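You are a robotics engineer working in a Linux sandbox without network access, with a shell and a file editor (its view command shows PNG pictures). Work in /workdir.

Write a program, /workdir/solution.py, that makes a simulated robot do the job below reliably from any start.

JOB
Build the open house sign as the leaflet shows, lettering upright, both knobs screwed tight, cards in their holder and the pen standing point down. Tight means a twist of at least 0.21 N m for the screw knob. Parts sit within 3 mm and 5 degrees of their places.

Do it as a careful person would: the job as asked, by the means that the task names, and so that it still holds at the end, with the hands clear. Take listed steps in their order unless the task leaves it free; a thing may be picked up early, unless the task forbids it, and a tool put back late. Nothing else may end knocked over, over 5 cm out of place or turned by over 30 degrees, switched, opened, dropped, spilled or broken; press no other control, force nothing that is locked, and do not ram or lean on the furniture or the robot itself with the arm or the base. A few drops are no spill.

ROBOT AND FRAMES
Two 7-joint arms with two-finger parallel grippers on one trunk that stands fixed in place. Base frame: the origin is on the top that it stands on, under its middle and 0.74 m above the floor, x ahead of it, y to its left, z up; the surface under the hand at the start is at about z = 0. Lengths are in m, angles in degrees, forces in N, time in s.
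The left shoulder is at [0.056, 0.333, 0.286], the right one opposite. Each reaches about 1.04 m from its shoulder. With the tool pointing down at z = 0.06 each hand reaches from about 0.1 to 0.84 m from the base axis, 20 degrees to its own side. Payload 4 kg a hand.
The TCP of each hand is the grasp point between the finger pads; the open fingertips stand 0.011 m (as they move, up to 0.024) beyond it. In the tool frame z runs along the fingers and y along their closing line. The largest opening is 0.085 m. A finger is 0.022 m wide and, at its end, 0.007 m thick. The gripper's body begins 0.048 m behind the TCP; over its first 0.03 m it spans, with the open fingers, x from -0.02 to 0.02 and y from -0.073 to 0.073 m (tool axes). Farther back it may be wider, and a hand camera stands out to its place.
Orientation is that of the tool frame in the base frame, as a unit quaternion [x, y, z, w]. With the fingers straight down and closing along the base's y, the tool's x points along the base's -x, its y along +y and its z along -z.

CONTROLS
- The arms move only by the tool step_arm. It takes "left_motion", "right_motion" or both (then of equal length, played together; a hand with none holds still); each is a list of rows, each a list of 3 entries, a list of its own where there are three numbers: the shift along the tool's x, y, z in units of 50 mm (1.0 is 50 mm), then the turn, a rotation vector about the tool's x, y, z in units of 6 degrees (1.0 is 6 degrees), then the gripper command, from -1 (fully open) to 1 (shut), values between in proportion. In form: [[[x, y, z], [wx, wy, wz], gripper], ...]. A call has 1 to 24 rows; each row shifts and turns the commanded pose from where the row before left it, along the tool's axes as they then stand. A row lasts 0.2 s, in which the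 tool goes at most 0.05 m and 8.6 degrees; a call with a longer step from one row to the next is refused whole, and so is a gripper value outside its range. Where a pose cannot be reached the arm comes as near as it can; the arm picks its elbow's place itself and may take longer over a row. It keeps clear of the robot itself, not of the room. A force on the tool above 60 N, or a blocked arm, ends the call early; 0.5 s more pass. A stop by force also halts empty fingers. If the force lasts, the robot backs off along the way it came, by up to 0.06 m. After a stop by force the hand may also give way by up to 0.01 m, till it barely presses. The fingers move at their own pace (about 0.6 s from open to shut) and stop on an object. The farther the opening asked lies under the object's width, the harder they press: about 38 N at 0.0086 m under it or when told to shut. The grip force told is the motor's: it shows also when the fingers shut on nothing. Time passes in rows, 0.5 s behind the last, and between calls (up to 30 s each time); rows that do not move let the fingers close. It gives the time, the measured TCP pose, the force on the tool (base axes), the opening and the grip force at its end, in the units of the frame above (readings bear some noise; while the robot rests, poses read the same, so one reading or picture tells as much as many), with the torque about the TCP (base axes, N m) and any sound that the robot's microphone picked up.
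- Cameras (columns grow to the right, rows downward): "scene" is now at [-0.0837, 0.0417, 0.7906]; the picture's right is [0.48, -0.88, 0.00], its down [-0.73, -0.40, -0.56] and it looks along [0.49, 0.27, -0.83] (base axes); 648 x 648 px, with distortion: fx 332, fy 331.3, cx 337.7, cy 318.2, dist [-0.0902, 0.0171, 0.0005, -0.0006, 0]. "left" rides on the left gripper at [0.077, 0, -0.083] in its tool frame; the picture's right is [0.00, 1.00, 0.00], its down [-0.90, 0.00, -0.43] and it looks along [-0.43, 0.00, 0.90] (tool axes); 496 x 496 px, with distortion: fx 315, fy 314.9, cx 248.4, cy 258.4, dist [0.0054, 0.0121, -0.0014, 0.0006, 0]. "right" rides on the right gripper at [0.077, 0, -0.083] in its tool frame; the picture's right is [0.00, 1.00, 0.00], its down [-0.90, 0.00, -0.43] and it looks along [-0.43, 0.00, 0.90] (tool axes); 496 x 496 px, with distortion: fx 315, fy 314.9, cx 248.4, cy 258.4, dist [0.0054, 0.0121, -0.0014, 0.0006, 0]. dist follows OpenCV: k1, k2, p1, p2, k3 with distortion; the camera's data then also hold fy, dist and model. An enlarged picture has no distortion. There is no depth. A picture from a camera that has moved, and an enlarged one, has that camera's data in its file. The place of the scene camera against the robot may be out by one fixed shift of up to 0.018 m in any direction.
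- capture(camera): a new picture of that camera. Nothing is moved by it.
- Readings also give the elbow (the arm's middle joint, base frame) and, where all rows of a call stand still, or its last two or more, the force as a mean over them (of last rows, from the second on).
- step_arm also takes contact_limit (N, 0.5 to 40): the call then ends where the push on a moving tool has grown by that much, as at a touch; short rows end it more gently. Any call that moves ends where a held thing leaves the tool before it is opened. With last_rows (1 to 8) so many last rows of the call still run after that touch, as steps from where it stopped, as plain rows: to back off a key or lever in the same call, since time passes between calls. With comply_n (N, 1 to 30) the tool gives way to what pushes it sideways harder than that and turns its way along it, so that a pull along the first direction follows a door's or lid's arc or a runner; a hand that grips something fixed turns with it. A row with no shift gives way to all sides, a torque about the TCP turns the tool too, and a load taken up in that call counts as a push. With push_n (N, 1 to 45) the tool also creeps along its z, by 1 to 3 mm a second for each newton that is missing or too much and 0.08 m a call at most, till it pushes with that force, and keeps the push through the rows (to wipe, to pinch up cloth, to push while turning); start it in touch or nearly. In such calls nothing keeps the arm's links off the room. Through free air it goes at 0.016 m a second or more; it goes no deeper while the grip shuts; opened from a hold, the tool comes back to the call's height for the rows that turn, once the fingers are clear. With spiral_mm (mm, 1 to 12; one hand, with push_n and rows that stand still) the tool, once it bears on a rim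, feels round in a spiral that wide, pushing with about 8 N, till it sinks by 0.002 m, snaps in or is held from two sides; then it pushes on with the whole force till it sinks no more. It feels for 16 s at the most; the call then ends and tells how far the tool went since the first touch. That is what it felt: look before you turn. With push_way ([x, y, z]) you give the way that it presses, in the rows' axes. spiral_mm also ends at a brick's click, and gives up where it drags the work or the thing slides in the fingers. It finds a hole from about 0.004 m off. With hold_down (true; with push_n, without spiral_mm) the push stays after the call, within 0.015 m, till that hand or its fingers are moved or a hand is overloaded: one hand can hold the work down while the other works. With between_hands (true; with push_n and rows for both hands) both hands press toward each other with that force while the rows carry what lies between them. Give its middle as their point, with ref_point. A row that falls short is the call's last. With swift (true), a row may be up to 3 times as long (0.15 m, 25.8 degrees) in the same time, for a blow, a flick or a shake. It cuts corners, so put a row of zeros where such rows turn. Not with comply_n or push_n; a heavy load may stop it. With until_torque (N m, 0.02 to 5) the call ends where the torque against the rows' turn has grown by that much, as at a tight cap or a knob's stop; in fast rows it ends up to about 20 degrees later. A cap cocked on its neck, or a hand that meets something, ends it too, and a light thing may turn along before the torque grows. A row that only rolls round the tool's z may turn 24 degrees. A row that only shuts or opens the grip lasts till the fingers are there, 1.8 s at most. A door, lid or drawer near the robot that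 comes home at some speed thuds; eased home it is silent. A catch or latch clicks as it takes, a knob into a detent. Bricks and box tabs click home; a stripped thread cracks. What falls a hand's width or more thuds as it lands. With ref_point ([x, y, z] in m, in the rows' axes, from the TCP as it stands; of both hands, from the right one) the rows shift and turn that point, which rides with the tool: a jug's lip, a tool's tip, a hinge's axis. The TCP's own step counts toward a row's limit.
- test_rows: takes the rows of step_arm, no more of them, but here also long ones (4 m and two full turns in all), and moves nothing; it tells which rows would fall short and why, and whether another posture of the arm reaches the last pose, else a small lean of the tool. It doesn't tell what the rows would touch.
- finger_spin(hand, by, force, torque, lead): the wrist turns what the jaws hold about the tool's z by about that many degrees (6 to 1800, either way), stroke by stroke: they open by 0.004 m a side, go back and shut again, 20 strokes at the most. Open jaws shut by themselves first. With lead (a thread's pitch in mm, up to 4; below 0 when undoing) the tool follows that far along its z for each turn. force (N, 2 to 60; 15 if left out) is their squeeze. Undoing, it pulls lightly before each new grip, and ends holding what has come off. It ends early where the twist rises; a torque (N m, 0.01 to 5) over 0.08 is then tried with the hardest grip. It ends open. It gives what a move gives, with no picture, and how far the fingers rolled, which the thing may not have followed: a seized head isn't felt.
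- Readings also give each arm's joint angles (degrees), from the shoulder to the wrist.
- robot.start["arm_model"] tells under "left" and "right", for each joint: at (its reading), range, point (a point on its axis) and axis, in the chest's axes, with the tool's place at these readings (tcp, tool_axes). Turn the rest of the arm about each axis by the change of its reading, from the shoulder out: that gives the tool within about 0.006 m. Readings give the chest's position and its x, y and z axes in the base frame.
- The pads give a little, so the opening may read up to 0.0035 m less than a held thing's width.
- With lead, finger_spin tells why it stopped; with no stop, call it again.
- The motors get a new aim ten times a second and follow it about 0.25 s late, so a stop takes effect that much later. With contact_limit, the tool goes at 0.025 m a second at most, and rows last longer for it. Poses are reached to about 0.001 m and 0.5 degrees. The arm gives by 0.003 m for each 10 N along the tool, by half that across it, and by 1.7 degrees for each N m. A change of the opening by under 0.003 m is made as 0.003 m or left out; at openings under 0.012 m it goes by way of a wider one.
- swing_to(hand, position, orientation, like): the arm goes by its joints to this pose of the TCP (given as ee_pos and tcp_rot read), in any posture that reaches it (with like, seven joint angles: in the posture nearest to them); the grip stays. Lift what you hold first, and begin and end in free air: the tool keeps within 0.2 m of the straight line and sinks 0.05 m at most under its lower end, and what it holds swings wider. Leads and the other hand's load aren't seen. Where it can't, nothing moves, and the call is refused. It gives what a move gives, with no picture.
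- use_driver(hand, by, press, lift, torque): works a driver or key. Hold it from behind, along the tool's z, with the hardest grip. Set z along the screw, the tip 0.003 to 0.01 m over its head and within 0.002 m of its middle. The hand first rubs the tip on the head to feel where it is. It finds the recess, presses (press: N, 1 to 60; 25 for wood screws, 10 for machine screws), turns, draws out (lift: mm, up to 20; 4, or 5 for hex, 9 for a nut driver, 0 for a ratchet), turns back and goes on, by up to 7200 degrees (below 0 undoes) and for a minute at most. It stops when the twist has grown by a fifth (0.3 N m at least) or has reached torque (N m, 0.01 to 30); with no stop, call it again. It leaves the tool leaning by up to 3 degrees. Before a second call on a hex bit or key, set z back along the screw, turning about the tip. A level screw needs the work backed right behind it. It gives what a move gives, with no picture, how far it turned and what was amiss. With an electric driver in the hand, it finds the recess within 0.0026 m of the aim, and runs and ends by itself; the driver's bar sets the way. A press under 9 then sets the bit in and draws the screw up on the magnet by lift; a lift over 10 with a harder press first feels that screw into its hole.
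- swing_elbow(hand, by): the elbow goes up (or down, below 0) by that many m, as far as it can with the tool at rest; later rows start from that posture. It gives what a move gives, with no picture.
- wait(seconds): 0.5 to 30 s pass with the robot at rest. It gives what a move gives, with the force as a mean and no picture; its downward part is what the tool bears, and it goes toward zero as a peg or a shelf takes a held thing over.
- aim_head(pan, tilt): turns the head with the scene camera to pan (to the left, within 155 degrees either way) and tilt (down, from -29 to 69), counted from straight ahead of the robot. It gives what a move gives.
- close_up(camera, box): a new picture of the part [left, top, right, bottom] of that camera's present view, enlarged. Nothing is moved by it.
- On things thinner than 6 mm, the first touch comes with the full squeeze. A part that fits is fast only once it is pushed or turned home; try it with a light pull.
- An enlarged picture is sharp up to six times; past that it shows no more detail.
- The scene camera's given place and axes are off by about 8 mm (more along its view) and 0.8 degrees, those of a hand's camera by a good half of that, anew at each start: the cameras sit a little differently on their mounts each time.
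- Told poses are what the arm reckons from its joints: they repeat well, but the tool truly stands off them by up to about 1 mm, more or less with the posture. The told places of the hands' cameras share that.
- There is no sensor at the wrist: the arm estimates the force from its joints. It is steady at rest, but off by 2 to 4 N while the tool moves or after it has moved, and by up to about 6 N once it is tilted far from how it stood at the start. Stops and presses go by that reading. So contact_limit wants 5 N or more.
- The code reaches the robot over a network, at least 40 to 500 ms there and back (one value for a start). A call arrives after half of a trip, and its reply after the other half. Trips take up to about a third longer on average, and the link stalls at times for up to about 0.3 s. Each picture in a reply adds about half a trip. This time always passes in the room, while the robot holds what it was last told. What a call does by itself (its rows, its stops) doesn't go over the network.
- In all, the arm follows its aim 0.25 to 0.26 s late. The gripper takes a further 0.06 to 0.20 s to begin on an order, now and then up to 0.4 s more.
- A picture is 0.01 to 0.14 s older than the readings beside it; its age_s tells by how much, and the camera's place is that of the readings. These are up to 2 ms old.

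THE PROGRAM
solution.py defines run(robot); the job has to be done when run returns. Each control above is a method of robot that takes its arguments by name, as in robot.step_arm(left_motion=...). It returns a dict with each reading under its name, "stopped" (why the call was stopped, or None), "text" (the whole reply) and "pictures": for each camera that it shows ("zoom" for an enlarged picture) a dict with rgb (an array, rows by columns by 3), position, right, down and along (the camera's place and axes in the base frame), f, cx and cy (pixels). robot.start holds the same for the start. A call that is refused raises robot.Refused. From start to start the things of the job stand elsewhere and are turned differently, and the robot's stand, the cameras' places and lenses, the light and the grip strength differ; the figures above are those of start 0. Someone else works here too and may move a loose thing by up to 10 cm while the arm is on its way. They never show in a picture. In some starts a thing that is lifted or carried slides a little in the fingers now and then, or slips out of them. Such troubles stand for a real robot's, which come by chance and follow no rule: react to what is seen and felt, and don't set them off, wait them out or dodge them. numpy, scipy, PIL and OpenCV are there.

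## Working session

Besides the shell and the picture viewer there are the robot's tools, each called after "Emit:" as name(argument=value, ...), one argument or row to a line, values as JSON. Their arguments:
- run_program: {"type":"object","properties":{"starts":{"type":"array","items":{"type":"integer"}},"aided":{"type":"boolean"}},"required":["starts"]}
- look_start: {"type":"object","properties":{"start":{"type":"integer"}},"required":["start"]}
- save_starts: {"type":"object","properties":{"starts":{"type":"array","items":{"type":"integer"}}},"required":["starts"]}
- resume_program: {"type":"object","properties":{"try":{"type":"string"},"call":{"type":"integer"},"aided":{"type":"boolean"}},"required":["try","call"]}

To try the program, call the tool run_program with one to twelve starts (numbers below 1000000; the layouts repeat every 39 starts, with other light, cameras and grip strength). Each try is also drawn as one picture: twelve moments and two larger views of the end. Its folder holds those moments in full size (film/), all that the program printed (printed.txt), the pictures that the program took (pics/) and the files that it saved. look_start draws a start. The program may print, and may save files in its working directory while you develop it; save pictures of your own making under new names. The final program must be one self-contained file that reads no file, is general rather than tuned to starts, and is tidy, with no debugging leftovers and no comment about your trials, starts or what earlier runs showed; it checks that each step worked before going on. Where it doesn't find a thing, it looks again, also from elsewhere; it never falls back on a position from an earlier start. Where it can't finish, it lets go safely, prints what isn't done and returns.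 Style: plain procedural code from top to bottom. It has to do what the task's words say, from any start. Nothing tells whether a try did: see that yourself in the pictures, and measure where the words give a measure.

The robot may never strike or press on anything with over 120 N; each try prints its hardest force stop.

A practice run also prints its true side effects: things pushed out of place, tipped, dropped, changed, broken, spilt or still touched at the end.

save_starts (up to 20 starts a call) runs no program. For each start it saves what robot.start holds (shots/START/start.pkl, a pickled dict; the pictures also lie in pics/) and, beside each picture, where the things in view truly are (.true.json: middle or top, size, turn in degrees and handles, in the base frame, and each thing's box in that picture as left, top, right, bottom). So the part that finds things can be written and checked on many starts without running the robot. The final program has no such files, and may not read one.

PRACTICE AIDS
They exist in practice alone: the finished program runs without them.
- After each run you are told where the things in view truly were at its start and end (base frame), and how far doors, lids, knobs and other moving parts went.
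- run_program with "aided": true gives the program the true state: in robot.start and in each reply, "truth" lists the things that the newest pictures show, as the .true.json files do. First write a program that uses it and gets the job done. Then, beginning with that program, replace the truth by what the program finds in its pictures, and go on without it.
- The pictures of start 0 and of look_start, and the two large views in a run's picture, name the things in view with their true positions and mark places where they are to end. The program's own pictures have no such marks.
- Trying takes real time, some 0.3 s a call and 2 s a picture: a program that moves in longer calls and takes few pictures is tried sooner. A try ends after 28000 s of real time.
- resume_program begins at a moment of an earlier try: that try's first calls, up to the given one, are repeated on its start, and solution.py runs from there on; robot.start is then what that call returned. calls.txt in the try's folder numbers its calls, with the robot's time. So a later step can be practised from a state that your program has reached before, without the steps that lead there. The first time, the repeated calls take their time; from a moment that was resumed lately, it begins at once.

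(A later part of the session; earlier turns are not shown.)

```bash
cd /workdir && sed -n 1,290p src/i_job.py
```

```text
# ---------------------------------------------------------------- looking closely

LOOSE = ('first knob', 'second knob', 'holder', 'cards')


def camera_over(spot, height, yaw):
    """The tool's pose with the camera looking straight down at a spot."""
    return frame([*spot[:2], height]) @ turn(Z, yaw) @ DOWN @ turn(Z, 90) @ inv(MOUNT)


def view_of(target, distance, yaw, slant=0):
    """An easy, clear pose of the tool from which the camera looks at a point, turned and slanted about as asked."""
    options = grid(steps(-180, 165, 15), steps(-40, 40, 10))
    overhead = camera_over(target + 0.12 * distance * X, target[2] + distance, 0)
    tools = np.array([about(target, turn(Z, a) @ turn(Y, b)) @ overhead for a, b in options])
    costs = strain(tools) + (wrap(options[:, 0] - yaw) / 30) ** 2 + ((options[:, 1] - slant) / 15) ** 2
    costs += 20 * hidden(target + 0.015 * Z, (tools @ MOUNT)[:, :3, 3], obstacles())
    costs[clearance(tools, carried_balls(), obstacles()) < 0.025] = np.inf
    if costs.min() == np.inf:
        raise Trouble('there is no place to look from')
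    return tools[np.argmin(costs)]


def look_from(tool, points=None):
    travel(tool)
    settle()
    return look('left', points)


def look_around(round_number):
    """Pictures of the whole work area in front of the left arm; each round from other places."""
    turn_by, radius = [(0, 0.36), (20, 0.3), (-20, 0.42)][round_number % 3]
    views = []
    for bearing, yaw in ((-50, 90), (3, 180), (50, -90)):
        spot = SHOULDER + apply(turn(Z, bearing + turn_by), (radius + 0.04 * (bearing != 3)) * X)
        views.append(look_from(camera_over(spot, 0.55, yaw + turn_by)))
    return views


def calibrate_hand_camera():
    """Finds the mat, the base and the camera's true place on the hand. Gives the pictures of the whole work area."""
    for round_number in range(3):
        lenses['left'] = dict(error=np.eye(4), doubt=0.005, tint=None)
        things['mat']['pose'] = things['base']['pose'] = None
        views = look_around(round_number)
        if not spot('mat', views, SHOULDER + 0.3 * X, 0.3):
            continue
        lenses['left']['tint'] = mat_tint(views)
        by_tint = [dict(view, image=view['tint'][..., :2].copy(), faint=0.1) for view in views]
        calibrate('left', by_tint, ['mat'], 0.007, 0.03, 0.007)
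        if (spot('base', views, things['mat']['pose'][:3, 3], 0.35)
                and calibrate('left', views, ['mat', 'base'], 0.003, 0.005, 0.003) > 0.6):
            return views
    raise Trouble('the mat and the base were not found')


def calibrate_head_camera():
    """Finds the head camera's true place from the mat and the base, with the arm out of its way.

    Gives its picture of the whole work area, and closer ones of the mat's thirds."""
    thirds = [apply(things['mat']['pose'], grid([-0.14, 0.14], [y - 0.12, y + 0.12], [0, 0.1])) for y in (-0.24, 0, 0.24)]
    for bearing in (90, 70, 50):
        lenses['scene'] = dict(error=np.eye(4), doubt=0.015, tint=None)
        travel(camera_over(SHOULDER + apply(turn(Z, bearing), 0.42 * X), 0.55, bearing - 140))
        settle()
        views = [look('scene', body_points('mat'), 0.12)] + [look('scene', points, 0.03) for points in thirds]
        lenses['scene']['tint'] = mat_tint(views[:1])
        if calibrate_from_afar(views[2]) and calibrate('scene', views, ['mat', 'base'], 0.015, 0.008, 0) > 0.5:
            lenses['scene']['doubt'] = 0.002
            return views
    raise Trouble('the head camera does not show the base')


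def survey():
    """Finds the mat, the base, the cameras' true places, the parts and whatever else stands about."""
    far = calibrate_hand_camera()
    whole, *thirds = calibrate_head_camera()
    for name in list(things)[2:]:
        spot(name, far + [whole], things['mat']['pose'][:3, 3], 0.5)
        note_rack(name)
    near = [look_from(view_of(things['base']['pose'][:3, 3], 0.25, yaw, slant), body_points('base'))
            for yaw, slant in ((-90, -10), (180, -30), (90, 0))]
    calibrate('left', near + far, ['base'], 0.003, 0.004, 0.003)
    calibrate('left', near + far, ['mat', 'base'], 0.002, 0.001, 0.002)
    lenses['left']['doubt'] = 0.0015
    standing = ['base'] + [name for name in things if things[name]['rack']]
    for sigma, reach in ((0.008, 0.006), (0.004, 0.002)):
        calibrate('scene', near + far + thirds, standing, sigma, reach, 0.003)
    for name in list(things)[:1:-1]:
        if things[name]['pose'] is None or name in LOOSE:
            locate(name)
    clutter[:] = find_clutter(far)


def note_rack(name):
    """A part that stands upright and was never moved stands in its rack, if its kind has one."""
    thing = things[name]
    if thing['kind']['rack'] and not thing['moved'] and thing['pose'] is not None and thing['pose'][2, 2] > 0.99:
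        if name.endswith(('strip', 'panel')) and thing['pose'][:3, 0] @ things['base']['pose'][:3, 0] < 0:
            thing['pose'] = thing['pose'] @ turn(Z, 180)
        thing['rack'] = placed(thing['pose'], thing['kind']['rack'])
        thing['home'] = make_place(thing['pose'], max(S[2, 3] + half[2] for S, half in thing['rack']) - body_points(name)[:, 2].min())


def look_at(name, distance, aside):
    """Goes to where the camera has a good view of a thing, as far as its place is known."""
    at = apply(things[name]['pose'], things[name]['kind']['middle'])
    travel(view_of(at, distance + norm(things[name]['kind']['outline'][1]), heading(at - SHOULDER) + 180 + aside, -25))


def locate(name):
    """Measures a thing from two sides. If it is not where it was thought to be, looks round there, then everywhere."""
    thing, shunned = things[name], []
    move([raised(hand['aim'], 0.1)], pace=0.03)
    for attempt in range(6):
        if thing['pose'] is not None:
            side = 40 * np.sign(wrap(heading(hand['aim'][:3, 0]) - heading(thing['pose'][:3, 3] - SHOULDER)))
            look_at(name, 0.22, side)
            settle()
            first = look('left', body_points(name), 0.04)
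            look_at(name, 0.22, -side)
            if inspect(name, [first]):
                return
            at = apply(thing['pose'], thing['kind']['middle'])
            shunned = [solid(at - 0.03, at + 0.03)] * (attempt in (2, 4))
        if attempt == 0 and thing['pose'] is not None:
            look_at(name, 0.4, 0)
            spot(name, both_views(at[None], 0.25), at, 0.2)
        elif attempt < 5:
            views = look_around(attempt) + [look('scene', body_points('mat'), 0.12)]
            spot(name, views, things['mat']['pose'][:3, 3], 0.55, shunned)
    raise Trouble('the %s was not found' % name)


def both_views(points, margin):
    settle()
    return [look(camera, points, margin) for camera in ('left', 'scene')]


def convincing(found):
    return found['share'] > 0.5 and found['share'] + found['paint'] > 0.85


def seats_near(name):
    """The poses of the goals that a part is near to, each turned as the part is."""
    kind, pose = things[name]['kind'], things[name]['pose']
    seats = [min((goal['pose'] @ twin for twin in kind['twins']), key=lambda seat: norm((seat - pose).ravel()))
             for goal in things[name]['goals'] if goal['hosts'] and not goal['cost']]
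    return [seat for seat in seats if norm(seat[:3, 3] - pose[:3, 3]) < 0.02]


def inspect(name, earlier=()):
    """Measures a thing with both cameras from where the hand is now. Tells whether it was seen."""
    thing, seats = things[name], seats_near(name)
    views = [*earlier, *both_views(body_points(name), 0.012 if thing['sure'] else 0.04)]
    found = judge(name, [thing['pose']], views, seats)
    if not thing['sure'] or found['share'] < 0.7 or not convincing(found):
        other = judge(name, candidates(name, views), views, seats)
        found = other if other['score'] > found['score'] + 0.06 * thing['sure'] else found
    thing['sure'] = convincing(found)
    if thing['sure']:
        thing['pose'] = found['pose']
        note_rack(name)
    return thing['sure']


def confirm(name):
    """Checks with the hand's camera that a thing is still where it was measured, and trims that place."""
    thing = things[name]
    settle()
    found = fit_thing(name, thing['pose'], [look('left', body_points(name))], [0.001, 0.001, 0, 0, 0, 1], 0.003)
    thing['sure'] = convincing(found)
    if thing['sure']:
        thing['pose'] = found['pose']
    return thing['sure']


def measure_load(hosts=()):
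    """Measures how the part sits in the fingers. Gives the shift and turn by which its hosts look to be off."""
    name, within = hand['load']
    thing = things[name]
    thing['pose'] = hand['aim'] @ within
    views = both_views(np.vstack([body_points(name), body_points(name) - 0.03 * Z * bool(hosts)]), 0.015)
    check_load()
    tool, sigma = views[0]['told'] @ inv(MOUNT), [0.002, 0.0004, 0.002, 0.4, 2, 0.4]
    thing['pose'] = tool @ within
    found = fit_thing(name, thing['pose'], views, sigma, 0.003, tool, hosts)
    if found['share'] < 0.7:
        slips = grid([-0.006, 0, 0.006], [0], [0, 0.006, 0.012], [0], [-20, -10, 0, 10, 20], [0])
        pads = frame(0.012 * Z)
        guesses = [tool @ pads @ nudge(slip) @ inv(pads) @ thing['gripped'] for slip in slips]
        thing['pose'] = best_fit(name, guesses, views, sigma, 0.005, tool)['pose']
        other = fit_thing(name, thing['pose'], views, sigma, 0.002, tool, hosts)
        found = other if other['score'] > found['score'] + 0.08 else found
    if found['share'] > 0.4:
        hand['load'] = name, inv(tool) @ found['pose']
    thing['pose'] = tool @ hand['load'][1]
    if found['amiss'] > 0.7:
        raise Trouble('the %s is not where it was' % ' or the '.join(hosts))
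    if not hosts:
        return np.eye(4)
    spots = np.array([things[host]['pose'][:3, 3] for host in hosts])
    lines = [each[-1] - each[0] for each in (spots, spots + found['shifts'])]
    return shifted(about(spots.mean(0), turn(Z, heading(lines[1]) - heading(lines[0]))), found['shifts'].mean(0))


# ---------------------------------------------------------------- taking and placing

TWIST, PITCH = 0.29, 1.25  # N m, mm
KNOB_GRIP = 0.033
WIDTH_DOUBT = 0.0035
FEELS = 0.0012 * np.array([0 * X, 0 * X, X, -X, Y, -Y, X + Y, -X - Y, X - Y, Y - X, 2 * X, -2 * X])


def still_held():
    return grip_width() > 0.4 * things[hand['load'][0]]['width']


def check_load():
    if not still_held():
        raise Trouble('the %s has slipped out of the fingers' % hand['load'][0])


def hover_over(name, tool, width):
    """The tool's pose raised until the fingers are well above a part."""
    lowest = apply(tool, balls_at(width)[:, :3])[:, 2].min()
    return shifted(tool, Z * (body_points(name)[:, 2].max() + 0.028 - lowest))


def approach(name, goals):
    """Goes over a part and measures it from there. Gives the plan for gripping it."""
    onward, seen = {}, False
    for _ in range(6):
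        plan = plan_move(name, goals, onward)
        tool, leave = plan['tool'], plan['start']['way'][-1]
        hover = raised(shifted(hover_over(name, tool, plan['width']), leave * [1, 1, 0]), tool[2, 3] + leave[2])
        off = offset(inv(hand['aim']) @ hover)
        hand['opening'] = plan['opening']
        if seen and norm(off[:3]) < 0.025 and norm(off[3:]) < 16:
            move([hover])
            return plan
        travel(hover)
        seen = confirm(name) or inspect(name)
        if not seen:
            locate(name)
    raise Trouble('the %s could not be measured' % name)


def take(name, goals):
    """Grips a part and lifts it. Gives the place where it is to go."""
    thing, plan = things[name], approach(name, goals)
    grasps = thing['kind']['grasps']
    thing['doubts'] = thing['doubts'] + 2.0 * (norm((grasps - grasps[plan['grasp']]).reshape(-1, 16)) < 0.3)
    way = [shifted(plan['tool'], shift) for shift in plan['start']['way']]
    hand['way out'] = way[1:]
    move(way[:0:-1])
    follow(way[:1], contact_limit=10)
    if norm(hand['aim'][:3, 3] - plan['tool'][:3, 3]) > 0.002:
        raise Trouble('the fingers met something on the way to the ' + name)
    thing.update(width=plan['width'], moved=True, gripped=inv(plan['tool']) @ plan['start']['pose'])
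    if not -WIDTH_DOUBT < set_opening(0) - plan['width'] < WIDTH_DOUBT + 0.008 * plan['askew']:
        set_opening(plan['opening'])
        raise Trouble('the %s is not rightly between the fingers' % name)
    hand['load'] = name, thing['gripped']
    move(way[1:], pace=0.015)
    hand['way out'] = []
    return plan['place']


def holding_at(pose):
    return pose @ inv(hand['load'][1])


def lower_into(place, seat, feel):
    """Lines the part up just over its seat, aside by feel (in the tool's axes), and lowers it.

    Gives how far short of the seat it stopped; the whole entry if one of its ends was held back."""
    entry, seat = place['entry'], shifted(seat, hand['aim'][:3, :3] @ feel * [1, 1, 0])
    above = holding_at(shifted(seat, (entry + 0.004) * Z))
    height = max(hand['aim'][2, 3], above[2, 3] + 0.002)
    move([raised(hand['aim'], height), raised(above, height), above], pace=0.01)
    settle()
    seat = shifted(seat, np.clip(above[:3, 3] - tool_pose()[:3, 3], -0.002, 0.002) * [1, 1, 0])
    before = hand['load'][1]
    for left in [entry - 0.036] * (entry > 0.04) + [-0.003]:
        stopped = follow([shifted(seat, left * Z) @ inv(before)], contact_limit=7)
        check_load()
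        if len(place['hosts']) > 1:
            measure_load()
```

```bash
cd /workdir && sed -n 291,560p src/i_job.py; cat dev.py
```

```text
            if norm(offset(inv(before) @ hand['load'][1])[3:]) > 2.5:
                return entry
        if stopped:
            break
    return (tool_pose() @ before)[2, 3] - seat[2, 3]


def start_on_thread(name, place, seat):
    """Feels the top of the stud, seeks the spot where the knob sinks below that, and gives it a first twist."""
    top = lower_into(place, seat, 0.0045 * Y)
    if abs(top - place['entry']) > 0.004 or not any(lower_into(place, seat, feel) < top - 0.0011 for feel in FEELS):
        raise Trouble('the %s does not catch its stud' % name)
    follow([about(apply(hand['aim'], hand['load'][1][:3, 3]), turn(Z, -20)) @ hand['aim']], push_n=5)
    hand['aim'] = tool_pose()


def lower_by_touch():
    lowest = apply(hand['aim'], balls_at(grip_width())[:, :3])[:, 2].min()
    follow([shifted(hand['aim'], -lowest * Z)], contact_limit=6)


def put(name, place):
    """Carries the part to a place, lines it up and lowers it until it is seated, or has started on its thread."""
    way, entry = place['way'], place['entry']
    travel(holding_at(shifted(place['pose'], way[-1] + 0.015 * Z * (not entry))))
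    hand['way out'] = [holding_at(shifted(place['pose'], shift)) for shift in way[1:]]
    if len(way) > 2:
        move(hand['way out'][:1], pace=0.015)
    for feel in FEELS[:6]:
        correction, seat = measure_load(place['hosts']), leaning_place(place)
        if seat is None:
            if entry:
                raise Trouble('the %s has slid too far in the fingers' % name)
            return lower_by_touch()
        if place['axial']:
            return start_on_thread(name, place, correction @ seat)
        if lower_into(place, correction @ seat, feel) < np.clip(0.3 * entry, 0.003, 0.006) or not entry:
            return
        move([raised(hand['aim'], holding_at(shifted(seat, way[1]))[2, 3])], pace=0.015)
    raise Trouble('the %s does not go in' % name)


def release():
    name, within = hand['load']
    things[name].update(pose=tool_pose() @ within, sure=True)
    set_opening(max(things[name]['width'], grip_width()) + RELEASE_PLAY)
    hand['load'] = None


def withdraw(name, way=(0 * Z,)):
    """Takes the open fingers off a part, along a place's way."""
    path = [shifted(hand['aim'], shift) for shift in way]
    top = hover_over(name, path[-1], things[name]['width'])[2, 3]
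    hand['way out'] = path + [raised(path[-1], top)]
    move(hand['way out'], pace=0.02)
    hand['way out'] = []


def set_down(name):
    """Puts the held part back in its rack, or on a free spot."""
    thing = things[name]
    place = place_for_load([thing['home']]) if 'home' in thing else None
    place = place or place_for_load(resting_places(name, thing['kind']['rests']))
    if place is None:
        raise Trouble('the %s cannot be put down as it is held' % name)
    put(name, place)
    release()
    withdraw(name, place['way'])
    inspect(name)


def on_stud(name, goals):
    pose = things[name]['pose']
    offs = [pose[:3, 3] - goal['pose'][:3, 3] for goal in goals if goal['axial']]
    return pose[2, 2] > 0.98 and any(norm(off[:2]) < 0.004 and -0.003 < off[2] < 0.0115 for off in offs)


def screw_tight(name):
    """Grips a knob that stands on its stud from straight above, and turns it until it holds the twist twice running."""
    thing = things[name]
    tools = frame(thing['pose'][:3, 3] + KNOB_GRIP * Z) @ turn(Z, heading(hand['aim'][:3, 0])) @ np.array(ALL_ROUND) @ DOWN
    tool = tools[np.argmin(strain(tools) + norm(tools[:, :3, 0] - hand['aim'][:3, 0]))]
    hand['opening'] = thing['width'] + PICK_PLAY
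    if norm(tool[:3, 3] - hand['aim'][:3, 3]) > 0.02:
        travel(hover_over(name, tool, thing['width']))
    hand['way out'] = [hover_over(name, tool, thing['width'])]
    if follow([tool], contact_limit=10):
        raise Trouble('the fingers met something on the way to the ' + name)
    reached = False
    for _ in range(8):
        spun = hand['robot'].finger_spin(hand='left', by=90 if reached else 1800, force=15, torque=TWIST, lead=PITCH)
        hand['readings'] = spun
        sunk, hand['aim'] = hand['aim'][2, 3] - tool_pose()[2, 3], tool_pose()
        thing['pose'][2, 3] = hand['aim'][2, 3] - KNOB_GRIP
        before, reached = reached, 'torque asked' in (spun['stopped'] or '')
        if before and reached:
            thing['tight'] = True
            return
        if spun['fingers rolled'] > 600 and sunk < 0.0008:
            break
    raise Trouble('the %s does not get tight' % name)


def in_place(name, goals):
    """Whether a part sits at one of the goals, and is tight if it is screwed on."""
    thing, kind, pose = things[name], things[name]['kind'], things[name]['pose']
    for goal in goals:
        for twin in kind['twins']:
            there = goal['pose'] @ twin
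            turned = angle(pose[:3, 2], there[:3, 2]) if kind['twins'] is ALL_ROUND else norm(offset(inv(there) @ pose)[3:])
            if norm(apply(pose, kind['middle']) - apply(there, kind['middle'])) < 0.0028 and turned < 4.5:
                return thing['tight'] or not goal['axial']
    return False


def recover(name):
    """After a trouble: notes a part that is lost, and gets the hand back out into free air."""
    settle()
    hand['aim'] = tool_pose()
    things[name]['sure'] = False
    if hand['load'] and not still_held():
        things[name]['pose'] = hand['aim'] @ hand['load'][1]
        things[name]['pose'][2, 3] -= body_points(name)[:, 2].min() - MAT_TOP
        hand['load'] = None
    ahead = [pose for pose in hand['way out'] if pose[2, 3] > hand['aim'][2, 3]]
    hand['way out'] = []
    if ahead:
        follow([raised(hand['aim'], ahead[0][2, 3])] + ahead[1:], pace=0.015, contact_limit=15)


def find_sign_again():
    """Looks whether the base is still where it was; if not, finds it anew, with all that is built on it."""
    before = things['base']['pose']
    look_at('base', 0.26, 0)
    views = both_views(body_points('base'), 0.06)
    if fit_thing('base', before, views, [0.0005, 0.0005, 0, 0, 0, 0.2], 0.001)['share'] > 0.55:
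        return
    if not spot('base', views, before[:3, 3], 0.12) or calibrate('left', views[:1], ['base'], 0, 0.003, 0.003) < 0.55:
        things['base']['pose'] = before
    for thing in things.values():
        if thing['done']:
            thing['pose'] = things['base']['pose'] @ inv(before) @ thing['pose']


def advance(name, goals):
    """Takes a part one step toward its goals: to a rest, to a goal, or down its stud."""
    if not on_stud(name, goals):
        place = take(name, goals)
        put(name, place_for_load([place]) or place)
        release()
        if not place['axial']:
            return withdraw(name, place['way'])
    screw_tight(name)
    withdraw(name)


def bring(name, goals_of, done):
    """Brings a part to one of its goals, by way of rests if need be, until it is seen to be done."""
    last_trouble = None
    for _ in range(12):
        try:
            if hand['load']:
                set_down(name)
                find_sign_again()
            if not things[name]['sure']:
                locate(name)
            goals = things[name]['goals'] = goals_of(name)
            if done(name, goals):
                return
            advance(name, goals)
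            inspect(name)
        except Trouble as trouble:
            recover(name)
            if isinstance(trouble, NoGrip) and isinstance(last_trouble, NoGrip):
                raise
            print('%s; trying again' % trouble)
            last_trouble = trouble
    raise Trouble('the %s is not in its place' % name)


def give_up():
    """Puts down whatever the hand still holds: properly if it can, else straight down until it touches."""
    name = hand['load'][0]
    try:
        set_down(name)
    except Trouble:
        recover(name)
    if hand['load']:
        lower_by_touch()
        release()


# ---------------------------------------------------------------- the job

ORDER = ['first post', 'second post', 'green strip', 'red panel', 'blue strip', 'rail',
         'first knob', 'second knob', 'holder', 'cards', 'pen']


def goals_for(name):
    """Where a part belongs, going by the parts that are already in the sign."""
    base = things['base']['pose']
    posts = ('first post', 'second post')
    if name in posts:
        seats = [base @ frame([POST_X, -POST_Y, 0]), base @ frame([POST_X, POST_Y, 0]) @ turn(Z, 180)]
        other = things[posts[name == posts[0]]]['pose']
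        return [make_place(seat, 0.018, ['base'], give=2) for seat in seats if norm(seat[:3, 3] - other[:3, 3]) > 0.02]
    tops = [apply(things[post]['pose'], POST_HEIGHT * Z) for post in posts]
    if name.endswith('knob'):
        other = things['second knob' if name == 'first knob' else 'first knob']['pose']
        return [make_place(frame([*top[:2], base[2, 3] + POST_HEIGHT + 0.01]), 0.009, [post], give=2, axial=True)
                for post, top in zip(posts, tops) if norm(top - other[:3, 3]) > 0.03]
    if name == 'pen':
        return [make_place(base @ frame(PEN_HOLE), 0.018, ['base'], give=2)]
    if name in ('holder', 'cards'):
        seat, entry, host = base @ frame(RECESS), 0.007, 'base'
        if name == 'cards':
            holder = things['holder']['pose']
            seat, entry, host = frame([*apply(holder, 0.028 * Z)[:2], seat[2, 3] + 0.004], base[:3, :3]), 0.024, 'holder'
        return [make_place(seat @ turn(Y, -lean), entry, [host], -0.02 * base[:3, 0], 0.2 * lean ** 2, 3)
                for lean in (0, 2.5, 5)]
    height = {'green strip': 0, 'red panel': 0.03, 'blue strip': 0.116, 'rail': POST_HEIGHT}[name]
    line = (tops[1] - tops[0]) * np.sign((tops[1] - tops[0]) @ base[:3, 1])
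    seat = frame([*np.mean(tops, 0)[:2], base[2, 3] + height]) @ turn(Z, heading(line) - 90)
    return [make_place(seat, STUD_TOP - height, posts, give=1.2 if name == 'red panel' else 2.5)]


def stand_knobs_up():
    """Stands the knobs on their feet while there is still room to get at them from the side."""
    for name in ('first knob', 'second knob'):
        try:
            bring(name, lambda knob: resting_places(knob, UPRIGHT), lambda knob, _: things[knob]['pose'][2, 2] > 0.98)
        except NoGrip:
            print('The %s is left lying until there is more room.' % name)


def build():
    for name in ORDER:
        if not things[name]['done']:
            bring(name, goals_for, in_place)
            things[name]['done'] = True


def run(robot):
    hand.update(robot=robot, readings=robot.start, opening=WIDEST, load=None)
    hand['aim'], hand['way out'] = tool_pose(), []
    for name, kind in make_kit().items():
        things[name] = dict(kind=kind, pose=None, rack=[], goals=[], doubts=0.0,
                            sure=False, moved=False, tight=False, done=False)
    try:
        park_right_arm()
        move([raised(hand['aim'], 0.42)])
        survey()
        stand_knobs_up()
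        build()
    except Trouble as trouble:
        print('Stopped: %s. Not in place: %s.' % (trouble, ', '.join(name for name in ORDER if not things[name]['done'])))
    if hand['load']:
        give_up()
    follow([lifted(hand['aim'], 0.38)], contact_limit=20)

# ================= development hooks
import pickle, time, os, traceback
OUT=open('log.txt','w'); np.set_printoptions(precision=2,suppress=True,linewidth=220)
DEV=dict(calls=0,truth=[],n=0,pics=0)
TRUE={'first post':'grooved post','second post':'grooved post','green strip':'green sign strip','red panel':'red sign panel','blue strip':'blue sign strip','rail':'cap rail','first knob':'screw knob','second knob':'screw knob','holder':'card holder','cards':'business card pack','pen':'guest pen','base':'sign base'}
def say(*a): print('%3d %5.1f'%(DEV['calls'],hand['readings']['t']),*a,file=OUT,flush=True)
def brief(name,pose):
    k=things[name]['kind']; m=apply(pose,k['middle']+([0,0,0.001] if 'post' in name else 0))
    s='(%.4f %.4f %.4f y%.1f t%.1f)'%(*m,heading(pose[:3,1] if abs(pose[2,2])>.8 else pose[:3,2]),angle(pose[:3,2],Z))
    c=[t for t in DEV['truth'] if t['name']==TRUE.get(name)]
    if c:
        t=min(c,key=lambda t:norm(m-t['centre'])); s+=' err%s T[y%g t%g]'%(((m-t['centre'])*1e3).round(1),t['yaw'],t['tilt'])
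    return s
def mm(T): return (offset(T)*[1e3,1e3,1e3,1,1,1]).round(1)
class Spy:
    def __init__(s,r): s.r=r; s.start=r.start; s.Refused=r.Refused
    def __getattr__(s,k):
        def f(**a):
            try: out=getattr(s.r,k)(**a)
            except s.r.Refused as e: DEV['calls']+=1; say('REFUSED',k,e); raise
            DEV['calls']+=1
            if out.get('truth'): DEV['truth']=out['truth']
            if k=='close_up': DEV['pics']+=1
            if out.get('stopped'): say('   stop:',k,'contact' if 'as much as was asked' in out['stopped'] else out['stopped'][:110],'F',out.get('left_wrist_force'),'w',out.get('left_grip_width'))
            if k=='finger_spin': say('   spin:',out.get('fingers rolled'),out['left_ee_pos'],out['left_ft_torque'])
            if k.startswith('swing'): say('   swing',hand['readings']['left_joint angles'],'->',out['left_joint angles'])
            snd=[v for kk,v in out.items() if 'sound' in kk or 'heard' in kk]
            if snd: say('   SOUND',snd)
            return out
        return f
def hook(name,after=None,before=None):
    f=globals()[name]
    def g(*a,**k):
        if before: before(*a,**k)
        t=time.process_time()
        try: r=f(*a,**k)
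        except Trouble as e:
            if not getattr(e,'said',0): say('TROUBLE in',name,':',e); e.said=1
            raise
        DEV['dt']=time.process_time()-t
        if after: after(r,*a,**k)
        return r
    globals()[name]=g
_make_view=make_view
VIEWS={}
def make_view(picture,camera,blind):
    v=_make_view(picture,camera,blind); v['id']=DEV['calls']; VIEWS[v['id']]=(camera,[b.astype(np.float32) for b in blind],dict(lenses[camera])); return v
def state():
    return dict(things={n:{k:v for k,v in t.items() if k!='kind'} for n,t in things.items()},clutter=list(clutter),hand={k:v for k,v in hand.items() if k not in('robot','readings')},width=hand['readings']['left_grip_width'],truth=DEV['truth'],call=DEV['calls'],lenses={k:dict(v) for k,v in lenses.items()})
REC=[]; DEV['depth']=0
def show_fit(r,name,guesses,views,sigma,reach,axes=None,hosts=()):
    if len(views)<4: say('   fit',name,'pic',views[0]['id'],'n',len(guesses),'sh %.2f p %.2f'%(r['share'],r['paint']),brief(name,r['pose']),'amiss %.2f'%r['amiss'] if hosts else '')
    REC.append(dict(state(),what='fit',name=name,result=r,guesses=guesses,views=[v['id'] for v in views],sigma=sigma,reach=reach,axes=axes,hosts=hosts))
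def bf_after(*a): DEV['depth']=0; show_fit(*a)
hook('best_fit',bf_after,lambda *a:DEV.update(depth=1))
hook('fit_thing',lambda r,name,guess,*a:DEV['depth'] or show_fit(r,name,[guess],*a))
hook('spot',lambda r,name,*a:say('spot',name,r and brief(name,things[name]['pose']),'%.1fs'%DEV['dt']))
hook('calibrate',lambda r,c,v,*a:len(v)==1 or say('calibrate %.2f'%r,c,mm(lenses[c]['error']),brief('base',things['base']['pose']) if things['base']['pose'] is not None else ''))
def tl(T): return '(%.3f %.3f %.3f lean %.0f cam %.0f)'%(*T[:3,3],angle(T[:3,2],-Z),heading(T[:3,0]))
def plan_after(r,name,goals,onward):
    say('plan',name,'cost %.1f'%r['cost'],'tool',tl(r['tool']),'grasp',mm(things[name]['kind']['grasps'][r['grasp']])[:3],'to',r['place']['pose'][:3,3].round(3).tolist(),'t%.0f'%angle(r['place']['pose'][:3,2],Z),'%.1fs'%DEV['dt'])
hook('plan_move',plan_after,lambda name,goals,onward:REC.append(dict(state(),what='plan',name=name,goals=goals)))
def ml_before(*a): DEV['within']=hand['load'][1]
hook('measure_load',lambda r,*a:say('load moved',mm(hand['load'][1]@inv(DEV['within'])),'host shift',mm(inv(tool_pose())@r@tool_pose()),'w',hand['readings']['left_grip_width']),ml_before)
hook('lower_into',lambda r,*a:say('lowered short %.1f'%(r*1e3),'feel',a[2]*1e3,'off',((tool_pose()@hand['load'][1])[:2,3]-a[1][:2,3])*1e3,tl(tool_pose()),'F',hand['readings']['left_wrist_force']))
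hook('bring',None,lambda name,*a:(say('=== bring',name),REC.append(dict(state(),what='bring',name=name))))
hook('set_opening',lambda r,w:say('grip %.3f -> %.4f'%(w,r),hand['readings']['left_finger_force']))
hook('in_place',lambda r,name,goals:things[name]['moved'] and say('in place' if r else 'NOT IN PLACE',name,mm(inv(min(goals,key=lambda g:norm(g['pose'][:3,3]-things[name]['pose'][:3,3]))['pose'])@things[name]['pose'])))
for _n in ('take','put','move','route','locate','inspect'): hook(_n)
_run=run
def resume(robot):
    import glob
    d,call=open('/workdir/resume.txt').read().split(); d=glob.glob('/workdir/runs/'+d+'*')[0]
    r=[r for r in pickle.load(open(d+'/rec.pkl','rb'))[0] if r['call']==int(call) and r['what'] in('bring','plan')][0]
    first=pickle.load(open(d+'/first.pkl','rb')); pickle.dump(first,open('first.pkl','wb'))
    kit=make_kit(); things.update({n:dict({'tight':False}|t,kind=kit[n],doubts=0.0,done=n in ORDER[:ORDER.index(r['name'])] and t['moved']) for n,t in r['things'].items()})
    clutter[:]=r['clutter']; lenses.update(r['lenses']); hand.update({'way out':[]}|r['hand'],robot=robot,readings=robot.start)
    robot.start=dict(robot.start,pictures=first); DEV['calls']=int(call)
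    try: build()
    except Trouble as e: say('STOPPED',e)
    follow([raised(hand['aim'], 0.38)], contact_limit=20)
def run(robot):
    try:
        if robot.start['t']>0: resume(Spy(robot))
        else: pickle.dump(robot.start['pictures'],open('first.pkl','wb')); _run(Spy(robot))
    except Exception: traceback.print_exc(file=OUT); OUT.flush(); raise
    finally:
        T={}
        for cam in ('left','scene'):
            for t in robot.capture(camera=cam).get('truth',[]): T[t['name'],tuple(t['centre'])]=t
        pickle.dump(list(T.values()),open('end.pkl','wb'))
        pickle.dump((REC,VIEWS),open('rec.pkl','wb')); say('END cpu %.0f pics %d'%(time.process_time(),DEV['pics']))
_print=print
def print(*a,**k):
    if k: _print(*a,**k)
    else: say('PRINT',*a)
```

```bash
cd /workdir && cat ev.py && cat bs.sh && cat ed.py && cat off.py && cat sm.py && ls runs | tail -30
```

```text
# replay of recorded vision events: python ev.py RUN [name filter] [first id]
__name__='x'; exec(open('/workdir/bs.py').read())
openrun(sys.argv[1]); old=int(RUN.split('/')[-1][:3])<24
FILT=sys.argv[2] if len(sys.argv)>2 else ''
groups={}
for r in REC:
    if r['what']=='fit' and r['views'][0]>sorted(VIEWS)[7] and len(r['views'])<4: groups.setdefault(tuple(r['views']),[]).append(r)
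LENS={}
if old:
    fn='/tmp/lens_%s.pkl'%RUN.split('/')[-1]
    if not glob.glob(fn):
        argv=sys.argv; sys.argv=argv[:2]; src=open('bs2.py').read(); exec(src[:src.index('for n in LOOSE')].split('\n',1)[1]); sys.argv=argv
        pickle.dump({k:dict(v,doubt=0.002) for k,v in lenses.items()},open(fn,'wb'))
    LENS=pickle.load(open(fn,'rb'))
settle=lambda:None; check_load=lambda:None
_fit=fit_thing; LAST=[]
def fit_thing(*a,**k): r=_fit(*a,**k); LAST.append(r); return r
for ids,rs in groups.items():
    r=rs[0]; name=r['name']
    if FILT not in name or (len(sys.argv)>3 and ids[0]!=int(sys.argv[3])): continue
    restore(r); lenses.update(LENS); views=[view_at(i) for i in ids]
    for t in things.values(): t.setdefault('goals',[]); t.setdefault('done',False)
    thing=things[name]; truth=r['truth']
    for k in range(REC.index(r) if 0 else 0): pass
    if thing['pose'] is None: continue
    if old:
        for n,t in things.items():   # true places for the others
            if t['pose'] is not None and 'post' in n and n!=name and t['moved'] and over('base',t['pose'][None,:2,3])[0]>0:
                s=np.sign((t['pose'][:3,3]-things['base']['pose'][:3,3])@things['base']['pose'][:3,1])
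                t['pose']=things['base']['pose']@frame([POST_X,s*POST_Y,0])@turn(Z,90+90*s)
        if name in ORDER and thing['moved']: thing['goals']=goals_for(name)
    both_views=lambda *a:views[-2:]; look=lambda *a:views[0]
    e0=err(name,thing['pose'],truth); LAST.clear(); t0=time.process_time(); extra=''
    if r['axes'] is not None:
        what='load'; hosts=[h for h in r['hosts'] if h!='rail']
        try: c=measure_load(hosts); extra='corr %s amiss %.2f'%((offset(inv(thing['pose'])@c@thing['pose'])*[1e3,1e3,1e3,1,1,1]).round(1)[[0,1,2,5]],LAST[0]['amiss']) if hosts else ''
        except Trouble as e: extra='TROUBLE %s %.2f'%(e,LAST[0]['amiss'])
        ok=True
    elif len(ids)==1: what='conf'; ok=confirm(name)
    else: what='insp' if thing['sure'] else 'INSP'; ok=inspect(name,views[:-2])
    f=[x for x in LAST if np.allclose(x['pose'],thing['pose'])]; f=f[-1] if f else max(LAST,key=lambda x:x['score'])
    e=err(name,f['pose'],truth)
    if e is None: continue
    dy=wrap(heading(f['pose'][:3,1] if abs(f['pose'][2,2])>.8 else f['pose'][:3,2])-e[2]['yaw'])
    dy=0 if name in('pen',) or 'knob' in name and f['pose'][2,2]>.8 else wrap(dy-90*('knob' in name)) if 'knob' in name or 'post' in name else wrap(2*dy)/2
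    bad=norm(e[0])>2.2 or (abs(e[1])>3.5 and 'knob' not in name) or abs(e[1])>10
    print('%s %s %3d %-11s %s sh %.2f p %.2f n%4d e0 %5.1f err %s tilt %5.1f yaw %6.1f %s %s %.1fs'%(RUN.split('/')[-1][:3]+'_'+RUN.split('start')[-1],what,ids[0],name,'ok ' if ok else 'NO ',f['share'],f['paint'],f['points'],norm(e0[0]),e[0].round(1),e[1],dy,extra,'BAD' if bad else '',time.process_time()-t0),flush=True)
    if len(sys.argv)>3:
        thing['pose']=f['pose']; names=[name]+[h for h in r['hosts']]
        tile([overlay(v,[(things[n]['kind'],into_camera(v)@things[n]['pose'],screens(v,n)) for n in names],1,5) for v in views],len(views),'a.png',640); print(e[2])
        for x in sorted(LAST,key=lambda x:-x['score'])[:8]: print('   ',brief(name,x['pose']),'sh %.2f p %.2f sc %.2f'%(x['share'],x['paint'],x['score']))
#!/bin/sh
# runs a benchmark script on two cores: bs.sh script.py runs...
s=$1; shift
[ $# = 0 ] && set -- $(ls runs | grep -E '^02[13]_')
printf '%s\n' "$@" | OMP_NUM_THREADS=1 OPENBLAS_NUM_THREADS=1 xargs -P2 -n1 python $s
def sub(f,a,b,n=1):
    p='/workdir/src/'+f+'.py' if '/' not in f and '.' not in f else f
    s=open(p).read()
    assert s.count(a)>=1,('missing',f,a[:60])
    assert n!=1 or s.count(a)==1,('ambiguous',f,a[:60])
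    open(p,'w').write(s.replace(a,b))
def fn(f,name,new):
    import re
    p='/workdir/src/'+f+'.py'; s=open(p).read()
    m=re.search(r'^def '+name+r'\(.*?(?=^\S|\Z)',s[s.index('def '+name+'('):],re.S|re.M) 
    i=s.index('\ndef '+name+'(')+1
    m=re.search(r'\n\n\n(?=\S)|\n\Z',s[i:])
    open(p,'w').write(s[:i]+new.strip('\n')+s[i+m.start():])
# offline helpers: exec(open('off.py').read())
import glob
for f in sorted(glob.glob('/workdir/src/[a-z]_*.py')): exec(compile(open(f).read(),f,'exec'))
import pickle,json,sys,time
from PIL import Image
np.set_printoptions(precision=3,suppress=True,linewidth=200)
hand.update(load=None)
def loadpic(path):
    p=json.load(open(path[:-4]+'.json')); p['rgb']=np.array(Image.open(path).convert('RGB')); return p
def rgb_of(view): return (view['image']*5)**2-10
def overlay(view,items,scale=1,step=4):
    rgb=rgb_of(view)
    im=np.clip(rgb*(220/np.percentile(rgb,99))*(0.6+0.4*view['open'][...,None]),0,255).astype(np.uint8)
    im=cv2.resize(im,None,fx=scale,fy=scale,interpolation=cv2.INTER_CUBIC)
    for model,M,screens in items:
        pts,_=edge_points(view,model,M,screens,step)
        for u,v in (project(view,apply(M,pts))+0.5)*scale-0.5: cv2.circle(im,(int(u*16),int(v*16)),10,(0,255,255),-1,cv2.LINE_AA,4)
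    return im
def show_all(view,scale=1,step=4):
    return overlay(view,[(t['kind'],into_camera(view)@t['pose'],screens(view,n)) for n,t in things.items() if t['pose'] is not None],scale,step)
def tile(ims,cols,out,size=None):
    if size: ims=[cv2.resize(m,(size,size),interpolation=cv2.INTER_AREA) for m in ims]
    h,w=ims[0].shape[:2]; W=np.zeros((h*((len(ims)+cols-1)//cols),w*cols,3),np.uint8)
    for i,m in enumerate(ims): W[h*(i//cols):h*(i//cols+1),w*(i%cols):w*(i%cols+1)]=m
    Image.fromarray(W).save(out)
def brief(name,pose):
    k=things[name]['kind']; m=apply(pose,k['middle'])
    return '(%.4f %.4f %.4f yaw %.1f tilt %.1f)'%(*m,heading(pose[:3,1]),angle(pose[:3,2],Z))
KIT=None
def openrun(d):
    global RUN,REC,PICS,KIT,VIEWS
    RUN=sorted(glob.glob('/workdir/runs/'+d+'*'))[0]; REC,VIEWS=pickle.load(open(RUN+'/rec.pkl','rb'))
    ids=[int(l.split()[0]) for l in open(RUN+'/calls.txt') if 'close_up' in l]
    files=sorted(glob.glob(RUN+'/pics/*_zoom.png'),key=lambda f:int(f.split('/')[-1].split('_')[0]))
    PICS=dict(zip(ids[::-1],files[::-1]))
    KIT=KIT or make_kit()
def restore(r):
    hand['aim']=np.eye(4)
    things.clear(); things.update({n:dict(t,kind=KIT[n]) for n,t in r['things'].items()})
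    clutter[:]=r['clutter']; lenses.update({k:dict(v) for k,v in r['lenses'].items()}); hand.update(r['hand']); hand['readings']={'left_grip_width':r['width']}
def view_at(i):
    cam,blind,lens=VIEWS[i]; keep=lenses.get(cam); lenses[cam]=lens
    v=make_view(loadpic(PICS[i]),cam,blind); v['id']=i; lenses[cam]=keep or lens; return v
def fits(i): return [r for r in REC if r['what']=='fit' and i in r['views']]
def shot(i,k=-1,others=False):
    r=fits(i)[k]; restore(r); v=view_at(i); things[r['name']]['pose']=r['result']['pose']
    names=[n for n in things if things[n]['pose'] is not None] if others else [r['name'],*r['hosts']]
    im=overlay(v,[(things[n]['kind'],into_camera(v)@things[n]['pose'],screens(v,n)) for n in names],1,6)
    cv2.putText(im,'%d %.2f'%(i,r['result']['share']),(5,30),0,1,(255,255,0),2); return im
# summary of runs: python sm.py 021 [022 ...] or a range 021-032
import sys,glob,pickle,re,numpy as np
ids=[]
for a in sys.argv[1:]:
    ids+=['%03d'%i for i in range(int(a.split('-')[0]),int(a.split('-')[-1])+1)]
for i in ids:
  for d in glob.glob('/workdir/runs/'+i+'_*'):
    try: L=open(d+'/log.txt').read().split('\n')
    except OSError: print(d,'no log'); continue
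    out=[]
    for l in L:
        if re.search('TROUBLE|Stopped|STOPPED|SOUND|REFUSED|Error|stop: (?!step_arm contact|finger_spin the twist)|Traceback|PRINT (?!.*trying again)',l): out.append('    '+re.sub(r' +',' ',l)[:150])
    picks=sum('grip 0.000' in l for l in L); low=sum('lowered' in l for l in L)
    verdict=''
    try:
        T=pickle.load(open(d+'/end.pkl','rb')); B=[np.array(t['centre']) for t in T if t['name']=='sign base'][0]*[1,1,0]
        G={'grooved post':[(.035,-.098,.109),(.035,.098,.109)],'green sign strip':[(.035,0,.049)],'red sign panel':[(.035,0,.107)],'blue sign strip':[(.035,0,.165)],'cap rail':[(.035,0,.186)],'screw knob':[(.035,-.098,.21),(.035,.098,.21)],'card holder':[(-.03,.04,.041)],'business card pack':[(-.03,.04,.057)],'guest pen':[(-.03,-.075,.08)]}
        bad=[];worst=0;wt=0
        for n,gs in G.items():
            for g in gs:
                c=[t for t in T if t['name']==n]
                if not c: bad.append(n+'?'); continue
                t=min(c,key=lambda t:np.linalg.norm(t['centre']-B-g)); e=np.linalg.norm(t['centre']-B-g)*1e3
                a=max(t['tilt'],0 if n in('screw knob','guest pen') else abs((t['yaw']+180)%180-90))
                if e>3 or a>5: bad.append('%s %.0fmm %.0fdeg'%(n,e,a))
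                else: worst=max(worst,e); wt=max(wt,a)
        verdict=('OK' if not bad else 'BAD '+'; '.join(bad[:4]))+' worst %.1fmm %.0fdeg'%(worst,wt)
    except Exception as e: verdict='(no truth)'
    print(d.split('/')[-1],[l for l in L if 'END' in l],'picks',picks,'lowerings',low,verdict)
    print('\n'.join(out[:7]+['    ... %d more'%(len(out)-8)]*(len(out)>8)+out[7:][-1:]))
008_start40
009_start7
010_start7
011_start7
012_start7
013_start7
014_start7
015_start7
016_start7
017_start7
018_start7
019_start7
020_start7
021_start0
021_start3
021_start4
021_start6
022_start28
023_start0
023_start40
023_start41
023_start51
023_start54
023_start55
023_start59
023_start64
023_start66
023_start67
023_start7
023_start72
```

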